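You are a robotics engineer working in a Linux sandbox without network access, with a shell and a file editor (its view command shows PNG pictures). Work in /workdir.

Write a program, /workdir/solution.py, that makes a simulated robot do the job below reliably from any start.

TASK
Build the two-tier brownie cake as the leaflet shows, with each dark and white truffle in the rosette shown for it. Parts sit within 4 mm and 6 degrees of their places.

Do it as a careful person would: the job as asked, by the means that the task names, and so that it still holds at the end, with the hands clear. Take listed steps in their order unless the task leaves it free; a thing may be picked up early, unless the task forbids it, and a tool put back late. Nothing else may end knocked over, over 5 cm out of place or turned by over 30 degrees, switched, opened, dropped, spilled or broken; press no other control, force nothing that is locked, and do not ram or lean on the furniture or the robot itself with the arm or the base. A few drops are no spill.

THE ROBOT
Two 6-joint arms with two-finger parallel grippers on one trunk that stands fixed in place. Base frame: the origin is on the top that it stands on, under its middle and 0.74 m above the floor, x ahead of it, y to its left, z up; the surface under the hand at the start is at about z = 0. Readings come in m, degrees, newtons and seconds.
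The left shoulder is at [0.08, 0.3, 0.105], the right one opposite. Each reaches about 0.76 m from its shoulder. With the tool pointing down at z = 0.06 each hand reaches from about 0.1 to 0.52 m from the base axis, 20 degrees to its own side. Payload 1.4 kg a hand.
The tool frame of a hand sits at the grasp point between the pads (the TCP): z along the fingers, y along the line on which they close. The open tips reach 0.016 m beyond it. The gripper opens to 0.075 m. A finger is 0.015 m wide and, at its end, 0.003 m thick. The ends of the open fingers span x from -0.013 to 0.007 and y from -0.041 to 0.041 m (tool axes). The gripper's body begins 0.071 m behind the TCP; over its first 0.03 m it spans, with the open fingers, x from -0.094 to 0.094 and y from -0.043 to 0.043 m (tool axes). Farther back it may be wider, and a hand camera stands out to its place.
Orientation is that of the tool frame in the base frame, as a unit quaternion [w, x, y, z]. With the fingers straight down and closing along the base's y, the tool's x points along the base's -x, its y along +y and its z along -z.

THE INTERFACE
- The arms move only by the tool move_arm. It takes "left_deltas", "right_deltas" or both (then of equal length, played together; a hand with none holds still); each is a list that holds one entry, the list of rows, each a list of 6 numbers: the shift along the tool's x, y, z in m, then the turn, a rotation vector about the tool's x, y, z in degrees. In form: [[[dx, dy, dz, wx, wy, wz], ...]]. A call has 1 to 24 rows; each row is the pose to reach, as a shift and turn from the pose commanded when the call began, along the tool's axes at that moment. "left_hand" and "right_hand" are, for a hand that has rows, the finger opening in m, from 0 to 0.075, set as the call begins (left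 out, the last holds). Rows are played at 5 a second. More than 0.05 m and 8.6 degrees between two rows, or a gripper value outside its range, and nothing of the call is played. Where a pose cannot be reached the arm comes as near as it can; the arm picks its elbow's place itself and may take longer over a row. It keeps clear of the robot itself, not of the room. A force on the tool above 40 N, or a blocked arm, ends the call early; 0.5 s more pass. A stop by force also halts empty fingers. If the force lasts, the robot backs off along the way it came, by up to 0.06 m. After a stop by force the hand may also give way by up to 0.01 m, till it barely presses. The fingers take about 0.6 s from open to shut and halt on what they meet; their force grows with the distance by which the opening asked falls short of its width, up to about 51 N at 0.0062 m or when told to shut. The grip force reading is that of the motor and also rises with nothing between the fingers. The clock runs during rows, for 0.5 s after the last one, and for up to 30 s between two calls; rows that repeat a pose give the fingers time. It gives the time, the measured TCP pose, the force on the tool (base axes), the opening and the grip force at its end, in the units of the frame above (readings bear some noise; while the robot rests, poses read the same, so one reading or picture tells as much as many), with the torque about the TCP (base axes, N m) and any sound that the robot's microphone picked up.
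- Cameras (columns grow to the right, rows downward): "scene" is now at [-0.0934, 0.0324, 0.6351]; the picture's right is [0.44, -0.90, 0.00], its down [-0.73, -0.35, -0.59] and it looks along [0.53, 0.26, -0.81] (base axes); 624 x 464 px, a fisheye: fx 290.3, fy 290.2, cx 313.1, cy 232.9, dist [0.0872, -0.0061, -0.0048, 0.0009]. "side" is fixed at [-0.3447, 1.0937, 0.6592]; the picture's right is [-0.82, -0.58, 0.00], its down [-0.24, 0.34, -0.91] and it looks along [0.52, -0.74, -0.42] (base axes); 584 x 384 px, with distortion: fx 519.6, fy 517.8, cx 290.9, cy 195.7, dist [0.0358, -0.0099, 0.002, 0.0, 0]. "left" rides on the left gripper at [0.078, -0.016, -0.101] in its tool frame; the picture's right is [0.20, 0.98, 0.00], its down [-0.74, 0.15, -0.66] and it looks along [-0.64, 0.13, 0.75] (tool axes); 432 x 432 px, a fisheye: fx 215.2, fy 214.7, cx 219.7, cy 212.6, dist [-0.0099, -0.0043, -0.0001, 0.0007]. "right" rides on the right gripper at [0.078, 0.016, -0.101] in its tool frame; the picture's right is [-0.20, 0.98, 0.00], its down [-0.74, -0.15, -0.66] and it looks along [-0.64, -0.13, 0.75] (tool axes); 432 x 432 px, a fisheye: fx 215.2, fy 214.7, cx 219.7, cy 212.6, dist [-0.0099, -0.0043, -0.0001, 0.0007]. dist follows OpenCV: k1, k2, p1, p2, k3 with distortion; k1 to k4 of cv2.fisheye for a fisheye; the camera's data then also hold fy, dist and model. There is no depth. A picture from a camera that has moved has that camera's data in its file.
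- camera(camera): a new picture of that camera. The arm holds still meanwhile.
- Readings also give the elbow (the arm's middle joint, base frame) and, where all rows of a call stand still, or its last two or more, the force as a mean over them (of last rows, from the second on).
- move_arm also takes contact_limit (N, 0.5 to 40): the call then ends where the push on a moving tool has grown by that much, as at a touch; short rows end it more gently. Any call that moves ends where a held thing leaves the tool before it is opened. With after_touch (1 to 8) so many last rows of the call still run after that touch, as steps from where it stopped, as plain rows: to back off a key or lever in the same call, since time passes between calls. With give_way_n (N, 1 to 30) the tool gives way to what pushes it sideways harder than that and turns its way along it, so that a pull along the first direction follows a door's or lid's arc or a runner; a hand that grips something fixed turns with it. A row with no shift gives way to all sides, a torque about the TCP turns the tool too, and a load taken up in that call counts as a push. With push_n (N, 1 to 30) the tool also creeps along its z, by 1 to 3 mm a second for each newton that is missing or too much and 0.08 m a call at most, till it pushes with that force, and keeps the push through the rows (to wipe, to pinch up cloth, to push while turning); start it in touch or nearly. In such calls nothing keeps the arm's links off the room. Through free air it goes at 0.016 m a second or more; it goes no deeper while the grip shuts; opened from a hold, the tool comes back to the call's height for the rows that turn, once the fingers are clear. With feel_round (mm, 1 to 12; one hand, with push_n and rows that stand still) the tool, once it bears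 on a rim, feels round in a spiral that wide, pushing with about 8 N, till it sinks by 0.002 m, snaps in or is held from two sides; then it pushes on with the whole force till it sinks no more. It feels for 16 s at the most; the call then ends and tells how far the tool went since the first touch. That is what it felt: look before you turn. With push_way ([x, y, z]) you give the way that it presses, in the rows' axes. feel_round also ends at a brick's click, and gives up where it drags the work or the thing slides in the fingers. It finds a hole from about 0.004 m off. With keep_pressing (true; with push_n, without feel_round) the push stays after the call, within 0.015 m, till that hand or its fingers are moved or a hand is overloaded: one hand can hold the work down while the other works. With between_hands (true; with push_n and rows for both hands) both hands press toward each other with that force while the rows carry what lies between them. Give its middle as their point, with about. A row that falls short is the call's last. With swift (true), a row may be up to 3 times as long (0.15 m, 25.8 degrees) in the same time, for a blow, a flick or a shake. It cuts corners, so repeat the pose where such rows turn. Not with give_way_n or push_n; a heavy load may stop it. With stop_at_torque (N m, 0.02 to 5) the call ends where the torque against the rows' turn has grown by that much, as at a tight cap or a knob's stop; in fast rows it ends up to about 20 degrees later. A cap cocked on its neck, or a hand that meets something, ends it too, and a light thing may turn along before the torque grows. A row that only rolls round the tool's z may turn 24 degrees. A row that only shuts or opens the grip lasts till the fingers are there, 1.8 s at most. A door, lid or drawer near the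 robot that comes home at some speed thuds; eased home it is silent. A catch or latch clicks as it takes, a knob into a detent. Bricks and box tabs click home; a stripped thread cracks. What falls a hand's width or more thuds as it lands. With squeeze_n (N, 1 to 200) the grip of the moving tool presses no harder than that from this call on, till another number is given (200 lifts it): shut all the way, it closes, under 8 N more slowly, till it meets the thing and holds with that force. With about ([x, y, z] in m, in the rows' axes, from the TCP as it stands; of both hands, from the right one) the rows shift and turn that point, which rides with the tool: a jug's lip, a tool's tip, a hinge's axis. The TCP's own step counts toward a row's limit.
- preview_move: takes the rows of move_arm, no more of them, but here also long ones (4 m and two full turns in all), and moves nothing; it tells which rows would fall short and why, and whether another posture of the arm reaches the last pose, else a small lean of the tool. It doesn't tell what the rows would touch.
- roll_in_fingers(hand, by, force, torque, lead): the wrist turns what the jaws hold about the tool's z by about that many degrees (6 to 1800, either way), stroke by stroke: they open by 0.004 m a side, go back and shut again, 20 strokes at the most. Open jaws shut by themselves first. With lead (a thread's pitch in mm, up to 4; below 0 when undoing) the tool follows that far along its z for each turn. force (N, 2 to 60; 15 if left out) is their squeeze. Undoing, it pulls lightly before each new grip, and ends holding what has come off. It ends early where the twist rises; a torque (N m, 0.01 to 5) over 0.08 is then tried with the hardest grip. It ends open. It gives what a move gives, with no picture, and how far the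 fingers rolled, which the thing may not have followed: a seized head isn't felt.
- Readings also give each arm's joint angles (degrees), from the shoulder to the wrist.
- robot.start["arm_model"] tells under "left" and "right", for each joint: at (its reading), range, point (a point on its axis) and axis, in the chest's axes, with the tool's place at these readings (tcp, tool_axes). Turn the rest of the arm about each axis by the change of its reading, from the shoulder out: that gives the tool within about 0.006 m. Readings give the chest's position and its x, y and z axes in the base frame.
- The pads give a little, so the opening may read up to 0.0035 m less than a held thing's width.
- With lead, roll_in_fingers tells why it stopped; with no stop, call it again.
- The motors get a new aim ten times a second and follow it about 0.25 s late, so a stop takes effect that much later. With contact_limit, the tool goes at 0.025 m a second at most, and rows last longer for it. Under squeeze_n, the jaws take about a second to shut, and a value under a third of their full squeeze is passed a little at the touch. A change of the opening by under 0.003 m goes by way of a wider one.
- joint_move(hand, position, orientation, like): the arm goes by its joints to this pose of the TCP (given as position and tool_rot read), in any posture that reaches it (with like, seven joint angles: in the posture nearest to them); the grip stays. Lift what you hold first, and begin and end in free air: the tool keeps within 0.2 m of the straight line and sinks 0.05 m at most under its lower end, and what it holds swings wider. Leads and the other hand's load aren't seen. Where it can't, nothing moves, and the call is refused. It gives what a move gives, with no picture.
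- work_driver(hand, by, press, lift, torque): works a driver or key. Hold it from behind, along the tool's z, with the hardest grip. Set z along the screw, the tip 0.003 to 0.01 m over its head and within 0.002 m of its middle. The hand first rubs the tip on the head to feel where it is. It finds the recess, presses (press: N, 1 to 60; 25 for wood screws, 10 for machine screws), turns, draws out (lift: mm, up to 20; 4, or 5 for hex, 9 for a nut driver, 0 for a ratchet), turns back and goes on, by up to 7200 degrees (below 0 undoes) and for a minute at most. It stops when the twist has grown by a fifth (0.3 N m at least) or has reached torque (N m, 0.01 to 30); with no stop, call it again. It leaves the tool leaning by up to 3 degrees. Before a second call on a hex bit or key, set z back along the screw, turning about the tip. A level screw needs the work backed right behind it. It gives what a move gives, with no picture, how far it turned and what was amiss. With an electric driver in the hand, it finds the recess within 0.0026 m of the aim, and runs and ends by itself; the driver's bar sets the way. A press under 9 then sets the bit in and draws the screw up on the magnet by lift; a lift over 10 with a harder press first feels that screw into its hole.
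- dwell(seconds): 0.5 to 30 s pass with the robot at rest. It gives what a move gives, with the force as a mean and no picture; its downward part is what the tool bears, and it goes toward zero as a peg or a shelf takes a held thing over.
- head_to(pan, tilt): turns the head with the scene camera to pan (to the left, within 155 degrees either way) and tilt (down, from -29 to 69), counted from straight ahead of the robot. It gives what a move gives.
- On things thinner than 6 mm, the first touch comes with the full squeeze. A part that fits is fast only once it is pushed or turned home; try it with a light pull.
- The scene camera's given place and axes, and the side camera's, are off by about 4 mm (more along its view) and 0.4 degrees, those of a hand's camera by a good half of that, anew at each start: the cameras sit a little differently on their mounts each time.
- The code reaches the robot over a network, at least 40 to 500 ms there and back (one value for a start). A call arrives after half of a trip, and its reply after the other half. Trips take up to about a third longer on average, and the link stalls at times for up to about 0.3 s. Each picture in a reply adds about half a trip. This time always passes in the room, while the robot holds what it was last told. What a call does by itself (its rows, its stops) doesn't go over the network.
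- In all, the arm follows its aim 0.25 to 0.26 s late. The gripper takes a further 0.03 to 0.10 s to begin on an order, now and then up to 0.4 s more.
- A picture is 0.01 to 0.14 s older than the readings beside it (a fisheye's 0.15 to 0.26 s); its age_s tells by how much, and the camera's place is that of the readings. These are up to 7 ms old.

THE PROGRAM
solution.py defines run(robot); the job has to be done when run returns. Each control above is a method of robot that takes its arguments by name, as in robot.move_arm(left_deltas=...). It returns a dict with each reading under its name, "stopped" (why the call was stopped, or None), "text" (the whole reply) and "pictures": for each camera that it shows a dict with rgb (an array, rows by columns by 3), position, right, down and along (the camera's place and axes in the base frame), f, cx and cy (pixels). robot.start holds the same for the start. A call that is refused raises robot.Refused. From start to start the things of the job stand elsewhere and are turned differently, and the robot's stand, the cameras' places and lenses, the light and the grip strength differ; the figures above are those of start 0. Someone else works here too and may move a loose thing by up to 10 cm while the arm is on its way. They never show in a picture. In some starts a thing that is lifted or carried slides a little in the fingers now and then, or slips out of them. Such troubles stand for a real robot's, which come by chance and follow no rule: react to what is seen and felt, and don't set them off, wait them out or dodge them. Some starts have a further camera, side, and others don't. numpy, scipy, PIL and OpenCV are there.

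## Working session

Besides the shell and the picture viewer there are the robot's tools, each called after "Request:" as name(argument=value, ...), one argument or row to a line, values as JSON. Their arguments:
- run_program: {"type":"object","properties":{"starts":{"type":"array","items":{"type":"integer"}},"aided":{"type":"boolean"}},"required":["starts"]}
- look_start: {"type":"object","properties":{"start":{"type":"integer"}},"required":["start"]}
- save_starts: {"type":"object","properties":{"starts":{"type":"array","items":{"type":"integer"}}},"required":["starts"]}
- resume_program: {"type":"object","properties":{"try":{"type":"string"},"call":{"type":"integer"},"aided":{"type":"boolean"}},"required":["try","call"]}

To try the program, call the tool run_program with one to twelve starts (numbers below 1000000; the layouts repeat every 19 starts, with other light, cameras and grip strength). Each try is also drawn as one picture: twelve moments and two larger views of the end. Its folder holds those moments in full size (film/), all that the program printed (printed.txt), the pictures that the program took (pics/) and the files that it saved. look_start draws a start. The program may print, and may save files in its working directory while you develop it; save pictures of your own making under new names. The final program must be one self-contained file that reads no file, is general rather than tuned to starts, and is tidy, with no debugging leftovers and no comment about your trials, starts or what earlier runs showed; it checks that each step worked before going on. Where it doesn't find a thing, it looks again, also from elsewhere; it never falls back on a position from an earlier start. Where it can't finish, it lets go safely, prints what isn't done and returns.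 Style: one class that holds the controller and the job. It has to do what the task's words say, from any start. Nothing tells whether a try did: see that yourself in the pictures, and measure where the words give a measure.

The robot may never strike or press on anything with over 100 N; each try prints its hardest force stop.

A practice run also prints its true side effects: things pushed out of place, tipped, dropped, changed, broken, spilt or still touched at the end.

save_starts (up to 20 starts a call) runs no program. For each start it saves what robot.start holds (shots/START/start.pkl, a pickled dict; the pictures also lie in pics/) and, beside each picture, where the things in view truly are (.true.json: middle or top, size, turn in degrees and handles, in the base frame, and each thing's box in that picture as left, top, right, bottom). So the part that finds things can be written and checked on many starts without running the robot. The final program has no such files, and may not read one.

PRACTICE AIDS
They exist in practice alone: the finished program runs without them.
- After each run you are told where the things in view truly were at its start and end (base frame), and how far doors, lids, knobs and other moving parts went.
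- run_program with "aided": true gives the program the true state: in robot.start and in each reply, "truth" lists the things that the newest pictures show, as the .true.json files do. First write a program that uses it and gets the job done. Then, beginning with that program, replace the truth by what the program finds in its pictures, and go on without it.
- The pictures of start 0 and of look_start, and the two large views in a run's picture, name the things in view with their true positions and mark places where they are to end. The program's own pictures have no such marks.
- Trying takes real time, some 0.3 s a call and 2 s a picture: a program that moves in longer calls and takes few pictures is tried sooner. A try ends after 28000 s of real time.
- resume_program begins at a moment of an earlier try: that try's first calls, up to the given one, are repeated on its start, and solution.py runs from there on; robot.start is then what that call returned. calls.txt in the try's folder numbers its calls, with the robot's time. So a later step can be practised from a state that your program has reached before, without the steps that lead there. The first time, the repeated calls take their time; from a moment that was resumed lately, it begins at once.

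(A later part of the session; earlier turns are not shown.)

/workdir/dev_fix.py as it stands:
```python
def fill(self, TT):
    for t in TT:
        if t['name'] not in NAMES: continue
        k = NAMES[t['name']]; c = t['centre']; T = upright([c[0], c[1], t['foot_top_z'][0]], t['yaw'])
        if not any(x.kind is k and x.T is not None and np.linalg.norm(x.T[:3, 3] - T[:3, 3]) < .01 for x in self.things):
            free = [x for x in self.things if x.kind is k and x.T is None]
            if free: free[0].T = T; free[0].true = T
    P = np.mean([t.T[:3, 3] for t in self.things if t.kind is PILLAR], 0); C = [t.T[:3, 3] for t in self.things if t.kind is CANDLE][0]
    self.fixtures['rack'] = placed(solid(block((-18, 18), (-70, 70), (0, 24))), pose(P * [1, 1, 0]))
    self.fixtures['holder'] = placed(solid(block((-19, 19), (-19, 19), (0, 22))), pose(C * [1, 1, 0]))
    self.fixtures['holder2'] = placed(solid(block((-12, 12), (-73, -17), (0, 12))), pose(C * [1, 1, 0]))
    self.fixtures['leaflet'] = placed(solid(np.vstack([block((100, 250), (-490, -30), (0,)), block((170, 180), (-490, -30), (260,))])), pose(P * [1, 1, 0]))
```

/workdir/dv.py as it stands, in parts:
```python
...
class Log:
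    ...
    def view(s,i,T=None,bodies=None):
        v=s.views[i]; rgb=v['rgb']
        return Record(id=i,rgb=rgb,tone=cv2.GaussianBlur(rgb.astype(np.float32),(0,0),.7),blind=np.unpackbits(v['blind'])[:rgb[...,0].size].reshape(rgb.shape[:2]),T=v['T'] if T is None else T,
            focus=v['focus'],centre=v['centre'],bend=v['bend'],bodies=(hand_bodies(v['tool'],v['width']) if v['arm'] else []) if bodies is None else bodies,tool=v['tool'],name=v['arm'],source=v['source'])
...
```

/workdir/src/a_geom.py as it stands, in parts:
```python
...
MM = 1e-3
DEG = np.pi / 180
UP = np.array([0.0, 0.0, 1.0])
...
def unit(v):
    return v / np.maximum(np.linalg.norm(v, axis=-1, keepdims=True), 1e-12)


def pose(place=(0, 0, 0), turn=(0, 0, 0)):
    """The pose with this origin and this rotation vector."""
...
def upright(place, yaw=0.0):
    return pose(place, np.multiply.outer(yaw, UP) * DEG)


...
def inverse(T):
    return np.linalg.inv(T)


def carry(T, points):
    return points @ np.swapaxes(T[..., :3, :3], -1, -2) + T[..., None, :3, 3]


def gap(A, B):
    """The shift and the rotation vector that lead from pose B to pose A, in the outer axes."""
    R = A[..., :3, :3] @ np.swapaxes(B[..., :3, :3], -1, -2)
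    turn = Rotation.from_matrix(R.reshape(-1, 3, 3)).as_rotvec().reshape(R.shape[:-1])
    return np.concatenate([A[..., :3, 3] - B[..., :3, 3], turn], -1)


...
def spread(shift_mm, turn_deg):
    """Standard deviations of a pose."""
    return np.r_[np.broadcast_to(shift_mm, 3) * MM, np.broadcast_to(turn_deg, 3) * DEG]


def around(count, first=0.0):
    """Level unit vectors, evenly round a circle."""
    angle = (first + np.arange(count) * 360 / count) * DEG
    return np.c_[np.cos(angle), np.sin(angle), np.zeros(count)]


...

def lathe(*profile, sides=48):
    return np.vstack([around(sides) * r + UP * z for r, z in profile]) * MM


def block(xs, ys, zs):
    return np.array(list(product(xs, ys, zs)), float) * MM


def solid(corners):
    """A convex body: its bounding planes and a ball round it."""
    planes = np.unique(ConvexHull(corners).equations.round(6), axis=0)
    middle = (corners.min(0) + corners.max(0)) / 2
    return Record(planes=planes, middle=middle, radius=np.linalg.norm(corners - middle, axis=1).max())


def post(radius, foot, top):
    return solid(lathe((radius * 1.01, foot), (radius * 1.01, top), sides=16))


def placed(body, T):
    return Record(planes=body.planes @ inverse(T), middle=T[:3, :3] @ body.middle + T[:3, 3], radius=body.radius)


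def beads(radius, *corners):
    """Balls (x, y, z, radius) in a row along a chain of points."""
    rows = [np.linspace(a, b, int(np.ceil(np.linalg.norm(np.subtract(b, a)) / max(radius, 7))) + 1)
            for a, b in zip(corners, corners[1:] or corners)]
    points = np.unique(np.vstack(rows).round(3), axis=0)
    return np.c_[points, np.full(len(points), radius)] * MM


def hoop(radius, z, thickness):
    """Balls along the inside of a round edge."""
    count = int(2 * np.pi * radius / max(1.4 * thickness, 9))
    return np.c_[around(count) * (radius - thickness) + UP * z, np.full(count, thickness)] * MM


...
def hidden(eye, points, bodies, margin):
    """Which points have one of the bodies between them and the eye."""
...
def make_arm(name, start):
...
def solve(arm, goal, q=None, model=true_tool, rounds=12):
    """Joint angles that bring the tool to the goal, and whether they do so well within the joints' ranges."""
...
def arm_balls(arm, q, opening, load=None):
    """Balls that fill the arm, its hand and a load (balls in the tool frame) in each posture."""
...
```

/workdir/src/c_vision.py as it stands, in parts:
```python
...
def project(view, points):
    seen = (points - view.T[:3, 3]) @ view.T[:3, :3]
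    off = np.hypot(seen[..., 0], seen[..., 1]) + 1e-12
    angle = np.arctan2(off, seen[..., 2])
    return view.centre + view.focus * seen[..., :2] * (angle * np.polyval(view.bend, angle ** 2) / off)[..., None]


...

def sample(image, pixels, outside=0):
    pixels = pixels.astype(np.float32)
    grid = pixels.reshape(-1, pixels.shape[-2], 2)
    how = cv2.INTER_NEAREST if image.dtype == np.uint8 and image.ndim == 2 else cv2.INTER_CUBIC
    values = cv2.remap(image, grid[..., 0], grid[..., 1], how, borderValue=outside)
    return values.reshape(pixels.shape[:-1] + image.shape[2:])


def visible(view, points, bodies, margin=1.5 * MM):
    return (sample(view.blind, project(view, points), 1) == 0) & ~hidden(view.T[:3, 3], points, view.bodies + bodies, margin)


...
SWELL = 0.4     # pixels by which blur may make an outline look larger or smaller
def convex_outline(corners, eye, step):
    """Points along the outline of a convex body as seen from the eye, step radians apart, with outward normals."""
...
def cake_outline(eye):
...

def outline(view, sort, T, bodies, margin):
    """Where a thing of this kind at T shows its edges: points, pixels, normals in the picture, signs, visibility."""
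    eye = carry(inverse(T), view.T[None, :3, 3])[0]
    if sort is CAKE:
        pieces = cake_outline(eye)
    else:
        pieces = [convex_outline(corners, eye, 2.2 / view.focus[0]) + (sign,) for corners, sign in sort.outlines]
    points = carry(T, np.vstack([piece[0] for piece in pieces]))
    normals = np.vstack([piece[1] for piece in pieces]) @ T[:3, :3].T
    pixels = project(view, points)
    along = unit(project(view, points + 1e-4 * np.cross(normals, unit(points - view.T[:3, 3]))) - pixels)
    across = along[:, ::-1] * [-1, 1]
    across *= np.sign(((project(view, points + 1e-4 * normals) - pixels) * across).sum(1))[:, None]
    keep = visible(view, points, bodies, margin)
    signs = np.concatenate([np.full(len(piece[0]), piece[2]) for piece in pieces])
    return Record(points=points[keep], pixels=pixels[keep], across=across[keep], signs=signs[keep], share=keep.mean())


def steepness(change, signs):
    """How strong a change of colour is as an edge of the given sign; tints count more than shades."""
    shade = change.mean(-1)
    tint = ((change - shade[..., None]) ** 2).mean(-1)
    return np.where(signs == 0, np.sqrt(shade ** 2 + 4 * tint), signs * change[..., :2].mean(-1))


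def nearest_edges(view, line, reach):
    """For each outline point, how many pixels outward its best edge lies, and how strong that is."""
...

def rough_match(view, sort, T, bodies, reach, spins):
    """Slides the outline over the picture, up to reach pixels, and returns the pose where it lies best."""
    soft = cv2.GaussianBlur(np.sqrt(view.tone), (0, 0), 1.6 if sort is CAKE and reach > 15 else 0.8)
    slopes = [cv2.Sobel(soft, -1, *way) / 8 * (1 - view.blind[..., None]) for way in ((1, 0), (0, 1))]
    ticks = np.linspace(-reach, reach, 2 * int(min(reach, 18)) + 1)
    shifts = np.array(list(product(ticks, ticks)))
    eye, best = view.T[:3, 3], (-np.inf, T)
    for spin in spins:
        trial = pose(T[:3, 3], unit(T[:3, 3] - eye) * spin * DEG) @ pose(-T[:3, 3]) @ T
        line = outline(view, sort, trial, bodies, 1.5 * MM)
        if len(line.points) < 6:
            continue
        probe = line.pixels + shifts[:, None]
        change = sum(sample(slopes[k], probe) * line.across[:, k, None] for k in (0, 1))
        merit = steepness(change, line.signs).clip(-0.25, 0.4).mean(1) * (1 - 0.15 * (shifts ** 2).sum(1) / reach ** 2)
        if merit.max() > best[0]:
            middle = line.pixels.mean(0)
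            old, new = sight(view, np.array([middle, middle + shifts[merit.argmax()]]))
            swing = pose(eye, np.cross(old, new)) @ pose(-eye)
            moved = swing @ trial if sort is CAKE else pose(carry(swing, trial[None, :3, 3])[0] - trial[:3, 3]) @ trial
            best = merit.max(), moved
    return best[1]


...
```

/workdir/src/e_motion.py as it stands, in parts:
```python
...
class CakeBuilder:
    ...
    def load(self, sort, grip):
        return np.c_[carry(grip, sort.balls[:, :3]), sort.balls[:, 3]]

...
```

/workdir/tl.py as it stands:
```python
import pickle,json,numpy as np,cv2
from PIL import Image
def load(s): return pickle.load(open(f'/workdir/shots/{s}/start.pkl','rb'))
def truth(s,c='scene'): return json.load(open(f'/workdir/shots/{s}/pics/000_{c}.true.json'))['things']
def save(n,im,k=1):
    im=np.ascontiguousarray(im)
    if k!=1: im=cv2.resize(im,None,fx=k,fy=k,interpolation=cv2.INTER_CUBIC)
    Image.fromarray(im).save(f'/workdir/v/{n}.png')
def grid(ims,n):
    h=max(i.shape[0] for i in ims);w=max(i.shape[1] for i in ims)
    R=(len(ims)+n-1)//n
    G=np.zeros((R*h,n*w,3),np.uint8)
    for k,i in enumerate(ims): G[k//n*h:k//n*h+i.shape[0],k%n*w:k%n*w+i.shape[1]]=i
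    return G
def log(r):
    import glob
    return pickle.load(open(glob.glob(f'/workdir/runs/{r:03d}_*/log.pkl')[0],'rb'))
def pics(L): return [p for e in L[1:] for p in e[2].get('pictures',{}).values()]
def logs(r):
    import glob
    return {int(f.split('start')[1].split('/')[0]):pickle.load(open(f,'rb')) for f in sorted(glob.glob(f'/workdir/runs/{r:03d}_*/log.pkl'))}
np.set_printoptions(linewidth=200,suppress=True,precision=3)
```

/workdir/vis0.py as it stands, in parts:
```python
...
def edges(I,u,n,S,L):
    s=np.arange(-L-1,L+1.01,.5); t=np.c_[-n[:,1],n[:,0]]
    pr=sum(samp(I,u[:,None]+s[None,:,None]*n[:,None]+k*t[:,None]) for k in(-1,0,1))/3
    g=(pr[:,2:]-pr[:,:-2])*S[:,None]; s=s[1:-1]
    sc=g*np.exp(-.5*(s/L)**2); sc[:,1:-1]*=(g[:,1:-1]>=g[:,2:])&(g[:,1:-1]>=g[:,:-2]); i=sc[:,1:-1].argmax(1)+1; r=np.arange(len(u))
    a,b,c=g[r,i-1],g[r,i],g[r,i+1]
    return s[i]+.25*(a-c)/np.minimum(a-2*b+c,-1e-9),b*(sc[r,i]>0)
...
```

View /workdir/v/m.png

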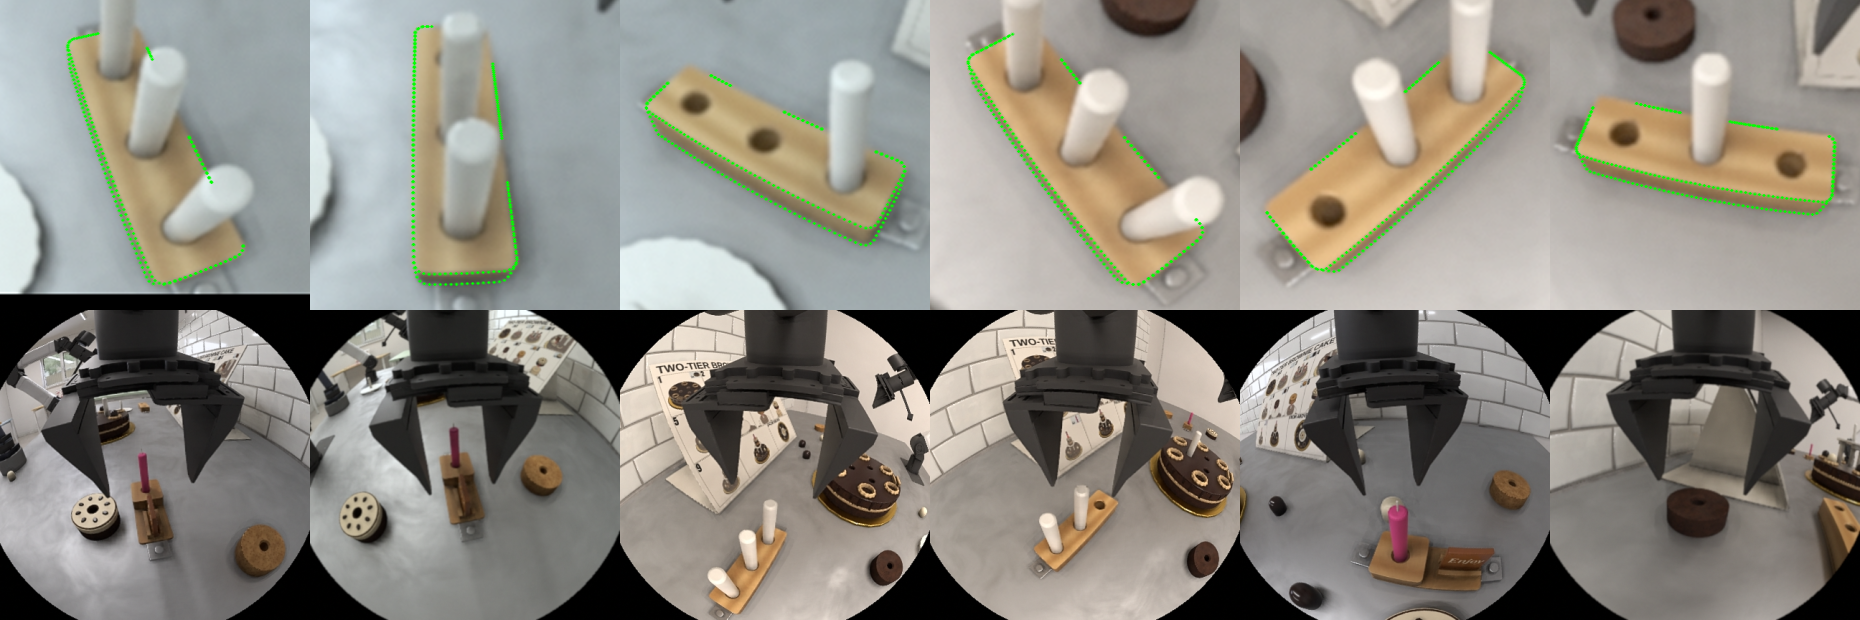

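```bash
cd /workdir && cp -r src src_v1 && python - <<'E'
s=open('src/a_geom.py').read()
s=s.replace('''def solid(corners):''','''def slab(xs, ys, zs, corner=5):
    """A block with rounded upright edges."""
    ways = around(16, 11.25)
    inner = np.c_[np.where(ways[:, 0] < 0, xs[0] + corner, xs[1] - corner), np.where(ways[:, 1] < 0, ys[0] + corner, ys[1] - corner)]
    return np.vstack([np.c_[inner + ways[:, :2] * corner * 1.02, np.full(16, z)] for z in zs]) * MM


def solid(corners):''')
s=s.replace('''def lathe(*profile, sides=48):
    return''','''def lathe(*profile, sides=48):
    """Level circles of points, each given by radius and height."""
    return''')
s=s.replace('''def block(xs, ys, zs):
''','''def block(xs, ys, zs):
    """All points with these coordinates."""
''')
open('src/a_geom.py','w').write(s)
E
cat > src/b_kinds.py <<'E'

# ------------------------------------------------------------------ the things
# A thing's frame is at the middle of its foot. The cake's -y side has the plaque's slot.

# Colours as ranges of brightness, redness and yellowness, all measured against the grey table.
TAN = (0.35, 1.3), (0.16, 0.5), (0.17, 0.5)
GLAZE = (0.1, 0.5), (0.11, 0.28), (-0.02, 0.1)
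BROWN = (0.15, 0.5), (0.17, 0.35), (0.04, 0.16)
BITTER = (0.05, 0.5), (0.05, 0.15), (-0.02, 0.06)
MILK = (0.25, 0.8), (0.28, 0.45), (0.12, 0.27)
CREAM = (0.65, 1.9), (0.02, 0.08), (0.07, 0.15)
ICING = (0.7, 1.8), (0.05, 0.16), (0.1, 0.22)
PLASTIC = (1.3, 2.4), (-0.015, 0.02), (-0.005, 0.03)
PAPER = (1.1, 2.2), (0.02, 0.06), (0.035, 0.08)
PINK = (0.3, 1.3), (0.3, 1.0), (-0.45, -0.08)

CAKE_TOP = 52 * MM
ROSETTES = around(6) * 75.8 * MM
HOLES = around(3, 90) * 32.9 * MM
SLOT = np.array([0, -86.4 * MM, 0])


def kind(name, outlines, bodies, height, patches=(), ring=None, yaws=(0,), balls=None, width=0.0, tips=0.0, squeeze=10):
    """What a kind of thing looks like and how it is held.

    outlines are convex sets of points, each with the sign of the step in brightness out across its rim (0: any).
    patches are points on the thing with their colour; the points of the ring lack the first patch's colour.
    width is the part between the fingers, tips how high over the foot they end, squeeze their force.
    """
    return Record(name=name, outlines=outlines, bodies=bodies, height=height * MM, patches=patches, ring=ring,
                  yaws=np.array(yaws, float), balls=balls, width=width * MM, tips=tips * MM, squeeze=squeeze)


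def rod(name, radius, length, bevel, colour, **grip):
    shape = lathe((radius - bevel, 0), (radius, bevel), (radius, length - bevel), (radius - bevel, length))
    return kind(name, [(shape, 0)], [post(radius, 0, length)], length,
                [(block((0,), (0,), np.linspace(0.4, 0.9, 5) * length), colour)],
                balls=beads(radius, (0, 0, radius), (0, 0, length - radius)), width=2 * radius, **grip)


def truffle(name, colour):
    shape = lathe((11.3, 0), (11.9, 8), (11.9, 12), (11.4, 15.6), (10.1, 18.3), (8, 20.3), (5, 21.7), (0, 22.4))
    return kind(name, [(shape, 0)], [post(12, 0, 22)], 22, [(lathe((6, 13), sides=6), colour)], lathe((24, 10), sides=8),
                balls=beads(12, (0, 0, 11)), width=24, tips=8.5, squeeze=8)


def layer(name, height, hole, colour, icing=None):
    top = (lathe((icing, height + 0.7)), -1) if icing else (lathe((29.7, height)), 0)
    outlines = [(lathe((29.7, 0), (29.7, height)), 0), top, (lathe((hole, height)), 1)]
    return kind(name, outlines, [post(29.7, 0, height)], height, [(lathe((13, height), (23, height), sides=7), colour)],
                lathe((47, height / 2), sides=10), balls=hoop(29.7, height / 2, height / 2), width=59, tips=5)


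CAKE = kind("cake", [], [post(118, 0, 4), post(100, 0, 53.5), solid(block((-18, 18), (-95, -78), (50, 61)))]
            + [placed(post(19, 50, 61), pose(place)) for place in ROSETTES], 61,
            [(np.vstack([lathe((15, 52), (48, 52), sides=6), around(6, 30)[[0, 1, 2, 3, 5]] * 0.086 + CAKE_TOP * UP]), GLAZE),
             (np.vstack([lathe((15.6, 59), sides=4) + place for place in ROSETTES]), TAN),
             (block((-10, 0, 10), (-92.5, -80), (60,)), TAN)], lathe((150, 20), sides=10), range(0, 360, 6))
RACK = kind("pillar rack", [(slab((-20.3, 20.3), (-69, 69), zs), 0) for zs in ((0, 23), (23,))],
            [solid(block((-20.3, 20.3), (-69, 69), (0, 23)))], 23, [(block((-13, 13), (-61, -23, 23, 61), (23,)), TAN)],
            np.vstack([block((-42, 42), (-50, 0, 50), (12,)), block((-10, 10), (-88, 88), (12,))]), range(-90, 90, 10))
HOLDER = kind("candle holder", [(slab((-20.3, 20.3), ys, zs), 0) for ys, zs in (
                  ((-73, 20.3), (0, 3)), ((-20.3, 20.3), (0, 19.5)), ((-20.3, 20.3), (19.5,)))],
              [solid(block((-20.3, 20.3), (-20.3, 20.3), (0, 19.5))), solid(block((-9, 9), (-69, -29), (0, 13)))], 20,
              [(np.vstack([block((-13, 13), (-13, 13), (19,)), block((-13, 13), (-64, -36), (4,))]), TAN),
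               (block((0,), (0,), (45, 55, 65)), PINK)],
              np.vstack([block((-42, 42), (-55, 5), (10,)), block((-10, 10), (-92, 40), (10,))]), range(0, 360, 12))
LEAFLET_SLOPE = pose(turn=[0, -56.5 * DEG, 0])
LEAFLET = kind("leaflet", [(carry(LEAFLET_SLOPE, block((2, 290), (-203, 203), (0,))), 0)],
               [solid(np.vstack([block((-3, 320), (-206, 206), (0,)), block((160,), (-206, 206), (245,))]))], 245,
               [(carry(LEAFLET_SLOPE, np.vstack([block((16,), (-185, -90, 30, 185), (0,)), block((60, 120, 200, 275), (-192, 192), (0,))])), PAPER)],
               carry(LEAFLET_SLOPE, np.vstack([block((-22,), (-170, -60, 60, 170), (0,)), block((20, 120, 220), (-228, 228), (0,))])),
               range(-48, 49, 6))
PILLAR = rod("pillar", 7.5, 95, 1.5, PLASTIC, tips=56, squeeze=15)
CANDLE = rod("candle", 5, 70, 0.3, PINK, tips=38)
DARK = truffle("dark truffle", BITTER)
WHITE = truffle("white truffle", CREAM)
PLAQUE = kind("plaque", [(block((-17, 17), (-2.5, 2.5), (0, 36)), 0)], [solid(block((-17, 17), (-2.5, 2.5), (0, 36)))], 36,
              [(block((-11, 0, 11), (0,), (14, 31)), MILK)], width=5, tips=16,
              balls=np.vstack([beads(2.5, (-14.5, 0, z), (14.5, 0, z)) for z in (2.5, 18, 33.5)]))
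PLATE = kind("tier plate", [(lathe((49.3, 10), (49.3, 14)), 0), (lathe((4.7, 14), (4.7, 60), (3.5, 62)), 0)],
             [post(50, 0, 14), post(4.7, 14, 62)], 62, [(lathe((22, 14), (41, 14), sides=8), PLASTIC)], lathe((64, 10), sides=12),
             balls=np.vstack([hoop(50, 7, 7), hoop(30, 7, 7)]), width=9.5, tips=22, squeeze=20)
SOCKETS = kind("sockets", [(lathe((8.3, 3)) + hole, 1) for hole in HOLES], [], 10)
BROWNIE = layer("brownie layer", 20, 6, BROWN)
COFFEE = layer("coffee sponge layer", 20, 6, TAN)
ICED = layer("iced top layer", 23, 6.8, ICING, icing=28.7)

# What stands on the table, large things first, and what stands in the rack and the holder.
LOOSE = [LEAFLET, CAKE, RACK, HOLDER, PLATE, COFFEE, ICED, BROWNIE] + [WHITE, DARK] * 3
STORED = ([(PILLAR, RACK, pose([0, y * MM, 4 * MM])) for y in (-45, 0, 45)]
          + [(CANDLE, HOLDER, pose(4 * MM * UP)), (PLAQUE, HOLDER, upright([0, -49 * MM, 4 * MM], -90))])
LOST = np.array([0.05, 0.05, 0.5])     # doubt about x, y and yaw of a thing that may have been moved


def site(sort, on, place, entry, yaws=range(0, 360, 15)):
    """Where a part belongs in the frame of the thing it goes on, how far above that it first meets it, its turns there."""
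    return Record(kind=sort, on=on, T=pose(place), entry=entry * MM, spins=upright([0, 0, 0], np.array(yaws, float)))


PILLAR_DEPTH = 35.5
# The leaflet's steps in their order. White and dark truffles take turns; the plaque's writing faces outward.
STEPS = ([site(PILLAR, CAKE, hole + (CAKE_TOP - PILLAR_DEPTH * MM) * UP, PILLAR_DEPTH) for hole in HOLES]
         + [site(sort, CAKE, place + CAKE_TOP * UP, 7.5) for sort, place in zip([WHITE, DARK] * 3, ROSETTES)]
         + [site(PLAQUE, CAKE, SLOT + CAKE_TOP * UP, 9, [0]),
            site(PLATE, CAKE, 102 * MM * UP, 9.5, [0, 120, 240]),
            site(BROWNIE, PLATE, 14 * MM * UP, 48),
            site(COFFEE, PLATE, 34 * MM * UP, 28),
            site(ICED, PLATE, 54 * MM * UP, 8),
            site(CANDLE, ICED, 8 * MM * UP, 15)])
E
python - <<'E'
s=open('/workdir/src/c_vision.py').read()
a=s.index('def outline(view'); b=s.index('def steepness')
s=s[:a]+'''def outline(view, sort, T, bodies, margin):
    """Where a thing of this kind at T shows its edges: points, pixels, normals in the picture, signs and weights.

    The few points across the end of a long thing get weight enough to count against the many along its sides.
    """
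    eye = carry(inverse(T), view.T[None, :3, 3])[0]
    if sort is CAKE:
        pieces = cake_outline(eye)
    else:
        pieces = [convex_outline(corners, eye, 2.2 / view.focus[0]) + (sign,) for corners, sign in sort.outlines]
    points, normals = (np.vstack([piece[k] for piece in pieces]) for k in (0, 1))
    signs = np.concatenate([np.full(len(piece[0]), piece[2]) for piece in pieces])
    showing = ~hidden(eye, points, [] if sort is CAKE else sort.bodies, -1.2 * MM)
    points, normals = carry(T, points), normals @ T[:3, :3].T
    pixels = project(view, points)
    along = unit(project(view, points + 1e-4 * np.cross(normals, unit(points - view.T[:3, 3]))) - pixels)
    across = along[:, ::-1] * [-1, 1]
    across *= np.sign(((project(view, points + 1e-4 * normals) - pixels) * across).sum(1))[:, None]
    keep = showing & visible(view, points, bodies, margin)
    weights = (2 + np.exp(6 * (across[keep] @ across[keep].T - 1)).sum(1)) ** -0.7
    return Record(points=points[keep], pixels=pixels[keep], across=across[keep], signs=signs[keep],
                  weights=weights / max(weights.sum(), 1e-9), share=keep.sum() / showing.sum())


'''+s[b:]
a=s.index('def rough_match')
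s=s[:a]+'''def rough_match(view, sort, T, bodies, moves, margin):
    """Tries the outline at each of the moves and returns the pose where it lies best; far moves count a little less."""
    line = outline(view, sort, T, bodies, margin)
    if len(line.points) < 6:
        return T
    some = slice(None, None, 1 + len(line.points) // 200)
    probe = project(view, carry(moves, line.points[some]))
    far = np.mean((probe - line.pixels[some]) ** 2, (1, 2))
    soft = cv2.GaussianBlur(np.sqrt(view.tone), (0, 0), 1.6 if len(moves) > 3000 else 0.8)
    slopes = [cv2.Sobel(soft, -1, *way) / 8 * (1 - view.blind[..., None]) for way in ((1, 0), (0, 1))]
    change = sum(sample(slopes[k], probe) * line.across[some, k, None] for k in (0, 1))
    merit = steepness(change, line.signs[some]).clip(-0.25, 0.4) @ line.weights[some]
    return moves[(merit * (1 - 0.25 * far / (far.max() + 1e-9))).argmax()] @ T


def level_moves(view, T, reach):
    """Shifts over the table, up to reach, about a pixel apart."""
    pixel = np.linalg.norm(T[:3, 3] - view.T[:3, 3]) / view.focus[0]
    ticks = np.linspace(-reach, reach, 2 * int(min(reach / pixel + 1, 16)) + 1)
    return pose(np.array(list(product(ticks, ticks, [0]))))


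def camera_swings(view, T):
    """What it looks like when a camera is aimed up to 10 degrees otherwise than it is read."""
    ahead = unit(T[:3, 3] - view.T[:3, 3])
    across = unit(np.cross(ahead, view.T[:3, 1]))
    ticks = np.linspace(-10, 10, 35)
    turns = np.array(list(product(ticks, ticks, np.linspace(-7.5, 7.5, 7)))) @ [across, np.cross(ahead, across), ahead]
    return pose(view.T[:3, 3], turns * DEG) @ pose(-view.T[:3, 3])


def match(view, sort, guess, doubt, bodies, moves=None, pivot=None, margin=1.5 * MM):
    """Fits a thing's pose to its edges in the view, beginning at the best of the moves from the guess.

    doubt holds the standard deviations of the guess in the axes of the pivot, by default at the thing's foot.
    The result has the pose T, what the edges tell about it (info), the share of the outline that was
    in view, and the share of that which found its edge (score).
    """
    pivot = pose(guess[:3, 3]) if pivot is None else pivot
    nudges = pivot @ pose(*np.split(1e-5 * np.eye(6), 2, axis=1)) @ inverse(pivot)
    prior = np.diag(1 / np.r_[doubt, SWELL] ** 2)
    T = guess if moves is None else rough_match(view, sort, guess, bodies, moves, margin)
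    for width in (6, 4, 3, 2.5, 2.5) if sort is CAKE else (3, 3, 2, 2):
        line = outline(view, sort, T, bodies, margin)
        if len(line.points) < 6:
            return Record(T=guess, score=0.0, share=0.0)
        found, strength = nearest_edges(view, line, width)
        strong = ((strength - 0.08) / 0.3).clip(0, 1)
        effect = ((project(view, carry(nudges, line.points)) - line.pixels) * line.across).sum(-1).T / 1e-5
        rows = np.c_[effect, -line.signs if sort is CAKE else np.where(line.signs < 0, 0, 1)]
        so_far = np.r_[gap(inverse(pivot) @ T @ inverse(guess) @ pivot, np.eye(4)), 0]
        step = np.zeros(7)
        for _ in range(6):
            weight = strong / (1 + ((found - rows @ step) / (width / 4 + 0.1)) ** 2) ** 2 / 0.6 ** 2
            info = rows.T @ (rows * weight[:, None])
            step = np.linalg.solve(info + prior, rows.T @ (weight * found) - prior @ so_far)
        T = pivot @ pose(step[:3], step[3:6]) @ inverse(pivot) @ T
    return Record(T=T, info=info[:6, :6] - np.outer(info[:6, 6], info[6, :6]) / (info[6, 6] + prior[6, 6]), share=line.share,
                  score=line.weights @ ((np.abs(found - rows @ step) < 0.9) * strong.clip(0, 0.5) * 2))


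# ------------------------------------------------------------------ colours, and finding things by them

def table_points(step, xs=(-0.06, 0.76), ys=(-0.75, 0.85)):
    return np.array(list(product(np.arange(*xs, step), np.arange(*ys, step), [0])))


def table_grey(view, bodies):
    """The colour of the table in this view, or None where too little of it shows."""
    points = table_points(0.02, (0.05, 0.56), (-0.5, 0.6))
    colours = sample(view.tone, project(view, points))[visible(view, points, bodies)]
    if len(colours) < 60:
        return None
    order = np.argsort(colours.sum(1))
    return np.median(colours[order[int(0.3 * len(order)):int(0.85 * len(order))]], 0)


def hues(tone, grey):
    colour = tone / grey
    light = colour.mean(-1, keepdims=True)
    return np.concatenate([light, -np.diff(colour) / (light + 0.15)], -1).astype(np.float32)


def likeness(view, colour, points):
    """How much the view has this colour at each of the points, from 0 to 1."""
    low, high = np.transpose(colour)
    hue = sample(view.hue, project(view, points))
    outside = np.maximum(low - hue, hue - high).clip(0) / (0.012 + np.array([0.12, 0.1, 0.1]) * np.abs(low + high) / 2)
    return np.exp(-0.5 * (outside ** 2).sum(-1))


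def colouring(view, sort, T, bodies):
    """How well the parts of the thing that are in view have its colour."""
    points, colour = sort.patches[0]
    points = carry(T, points)
    showing = visible(view, points, bodies)
    return likeness(view, colour, points)[showing].mean() if showing.any() else 0.0


def sightings(view, sort, bodies):
    """The things of this kind that stand on the table in the view and are none of the bodies, the surest first."""
    size = np.linalg.norm(sort.ring[:, :2], axis=1).max()
    step = 0.016 if sort is LEAFLET else 0.005 if size < 0.1 else 0.006
    places = table_points(step)
    points, colour = sort.patches[0]
    core = places[:, None] + (points[:4] if sort is LEAFLET else around(4) * size * 0.2 + points[0, 2] * UP)
    places = places[likeness(view, colour, core).mean(1) > 0.4]
    if len(places):
        places = places[visible(view, places + points[0, 2] * UP, bodies, 2 * MM)]
    if not len(places):
        return []
    trials = upright(places[:, None], sort.yaws).reshape(-1, 4, 4)
    merit = (np.mean([likeness(view, shade, carry(trials, spots)).mean(1) for spots, shade in sort.patches], 0)
             - 0.7 * likeness(view, colour, carry(trials, sort.ring)).mean(1))
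    fits = []
    for _ in range(10):
        k = merit.argmax()
        if merit[k] < 0.3:
            break
        doubt = spread([8, 8, 1], [0.3, 0.3, 5]) * (2 if sort is LEAFLET else 1)
        fit = match(view, sort, trials[k], doubt, bodies, level_moves(view, trials[k], 1.2 * step))
        fit.merit = merit[k]
        fits.append(fit)
        merit[np.linalg.norm(trials[:, :3, 3] - trials[k, :3, 3], axis=1) < 0.8 * size] = 0
    return sorted(fits, key=lambda fit: -fit.score * fit.merit)

'''
s=s.replace('''def sample(image, pixels, outside=0):
    pixels = pixels.astype(np.float32)
    grid = pixels.reshape(-1, pixels.shape[-2], 2)
    how = cv2.INTER_NEAREST if image.dtype == np.uint8 and image.ndim == 2 else cv2.INTER_CUBIC
    values = cv2.remap(image, grid[..., 0], grid[..., 1], how, borderValue=outside)
    return values.reshape(pixels.shape[:-1] + image.shape[2:])
''','''def sample(image, pixels, outside=0):
    count = pixels.size // 2
    grid = np.resize(pixels.astype(np.float32), (count // 512 + 1, 512, 2))
    how = cv2.INTER_NEAREST if image.dtype == np.uint8 else cv2.INTER_CUBIC if count < 1e5 else cv2.INTER_LINEAR
    values = cv2.remap(image, grid, None, how, borderValue=outside).reshape((-1,) + image.shape[2:])
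    return values[:count].reshape(pixels.shape[:-1] + image.shape[2:])
''')
open('/workdir/src/c_vision.py','w').write(s)
E
python -c "
exec(''.join(open('/workdir/src/'+f).read() for f in ('a_geom.py','b_kinds.py','c_vision.py')))"
```

```text
(no output)
```

```bash
cd /workdir && sed -i 's/rows = np.c_\[effect, -line.signs if sort is CAKE else np.where(line.signs < 0, 0, 1)\]/rows = np.c_[effect, -line.signs if line.signs.all() else line.signs == 0]/' src/c_vision.py && cat > t16.py <<'E'
from dv import *
b=CakeBuilder.__new__(CakeBuilder); s=tl.load(0); arms=[make_arm(n,s) for n in('left','right')]
for r,st in ((13,0),(13,6),(13,9),(10,0),(10,6),(10,9)):
    L=Log(r,st); best=[]
    for c in L.calls:
        rep=c['reply']; msg=[(k,v) for k,v in rep.items() if 'reach' in k or (k=='stopped' and v)]
        for a,d in zip(arms,c['arms']):
            if a.name+'_deltas' not in c['args']: continue
            B=arm_balls(a,d['q'],.04); dist=np.hypot(B[:,0]+.02,B[:,1])-B[:,3]; k=dist.argmin(); best.append((round(dist[k],3),int(k),c['n'],B[k].round(3).tolist()))
            if msg: print(r,st,c['n'],a.name,str(msg)[:330],'\n  q',d['q'],'tcp',d['tool'][:3,3],'z',d['tool'][:3,2],'nearest',k,B[k],dist[k])
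    print(r,st,'closest',sorted(best)[:2])
E
sed -i 's/^exec(open(.\/workdir\/dev_fix.py.).read())//' dv.py; python t16.py
```

```text
13 0 234 left [('left hand out of reach, approached as far as the arm can', "row 4 (row 4: the arm would meet the robot's body; short by 0.007 m and 1.0 degrees)")] 
  q [ 85.301  19.424 100.836  58.187  85.996 115.66 ] tcp [ 0.053 -0.071  0.038] z [ 0.     0.009 -1.   ] nearest 37 [ 0.029 -0.044  0.126  0.015] 0.050979070100632254
13 0 244 left [('left hand out of reach, approached as far as the arm can', "row 1 (row 1: the arm would meet the robot's body; short by 0.011 m and 2.0 degrees)")] 
  q [ 85.194  18.556  95.443  63.732  86.01  110.906] tcp [ 0.052 -0.073  0.066] z [ 0.001 -0.003 -1.   ] nearest 37 [ 0.031 -0.045  0.154  0.015] 0.052623546157453946
13 0 closest [(np.float64(0.051), 37, 234, [0.029, -0.044, 0.126, 0.015]), (np.float64(0.052), 37, 232, [0.031, -0.044, 0.147, 0.015])]
13 6 287 right [('right hand out of reach, approached as far as the arm can', "row 1 (row 1: the arm would meet the robot's body; short by 0.006 m and 1.0 degrees)")] 
  q [ 78.177  -7.676 128.28   50.756  57.98  -77.821] tcp [ 0.063 -0.053  0.054] z [-0.489  0.191 -0.851] nearest 24 [ 0.04  -0.04   0.169  0.015] 0.057357382961414974
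13 6 closest [(np.float64(0.054), 24, 295, [0.038, -0.037, 0.176, 0.015]), (np.float64(0.055), 24, 297, [0.04, -0.036, 0.149, 0.015])]
13 9 420 right [('right hand out of reach, approached as far as the arm can', 'row 3 (row 3: joint 4 at its end (1 is at the shoulder); short by 0.013 m and 5.0 degrees)')] 
  q [ 60.54   26.582  41.821  87.073 120.385  76.373] tcp [0.313 0.053 0.263] z [ 0.604  0.059 -0.795] nearest 10 [ 0.171 -0.103  0.404  0.045] 0.17212201571650504
13 9 closest [(np.float64(0.067), 40, 118, [0.061, 0.021, 0.126, 0.017]), (np.float64(0.069), 13, 120, [0.09, 0.029, 0.291, 0.045])]
10 0 closest [(np.float64(0.053), 42, 138, [0.049, -0.013, 0.107, 0.017]), (np.float64(0.054), 42, 132, [0.048, -0.019, 0.141, 0.017])]
10 6 closest [(np.float64(0.087), 47, 149, [0.083, -0.012, 0.194, 0.017]), (np.float64(0.094), 54, 17, [0.073, 0.066, 0.198, 0.02])]
10 9 244 right [('right hand out of reach, approached as far as the arm can', 'row 17 (row 17: joint 4 at its end (1 is at the shoulder); short by 0.006 m and 3.0 degrees)')] 
  q [ 76.084  36.615  51.891  86.388 117.453  58.931] tcp [0.203 0.094 0.138] z [ 0.456 -0.05  -0.888] nearest 10 [ 0.128 -0.026  0.345  0.045] 0.10501541833161872
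10 9 closest [(np.float64(0.065), 40, 131, [0.059, 0.021, 0.126, 0.017]), (np.float64(0.069), 14, 134, [0.094, -0.003, 0.271, 0.045])]
```

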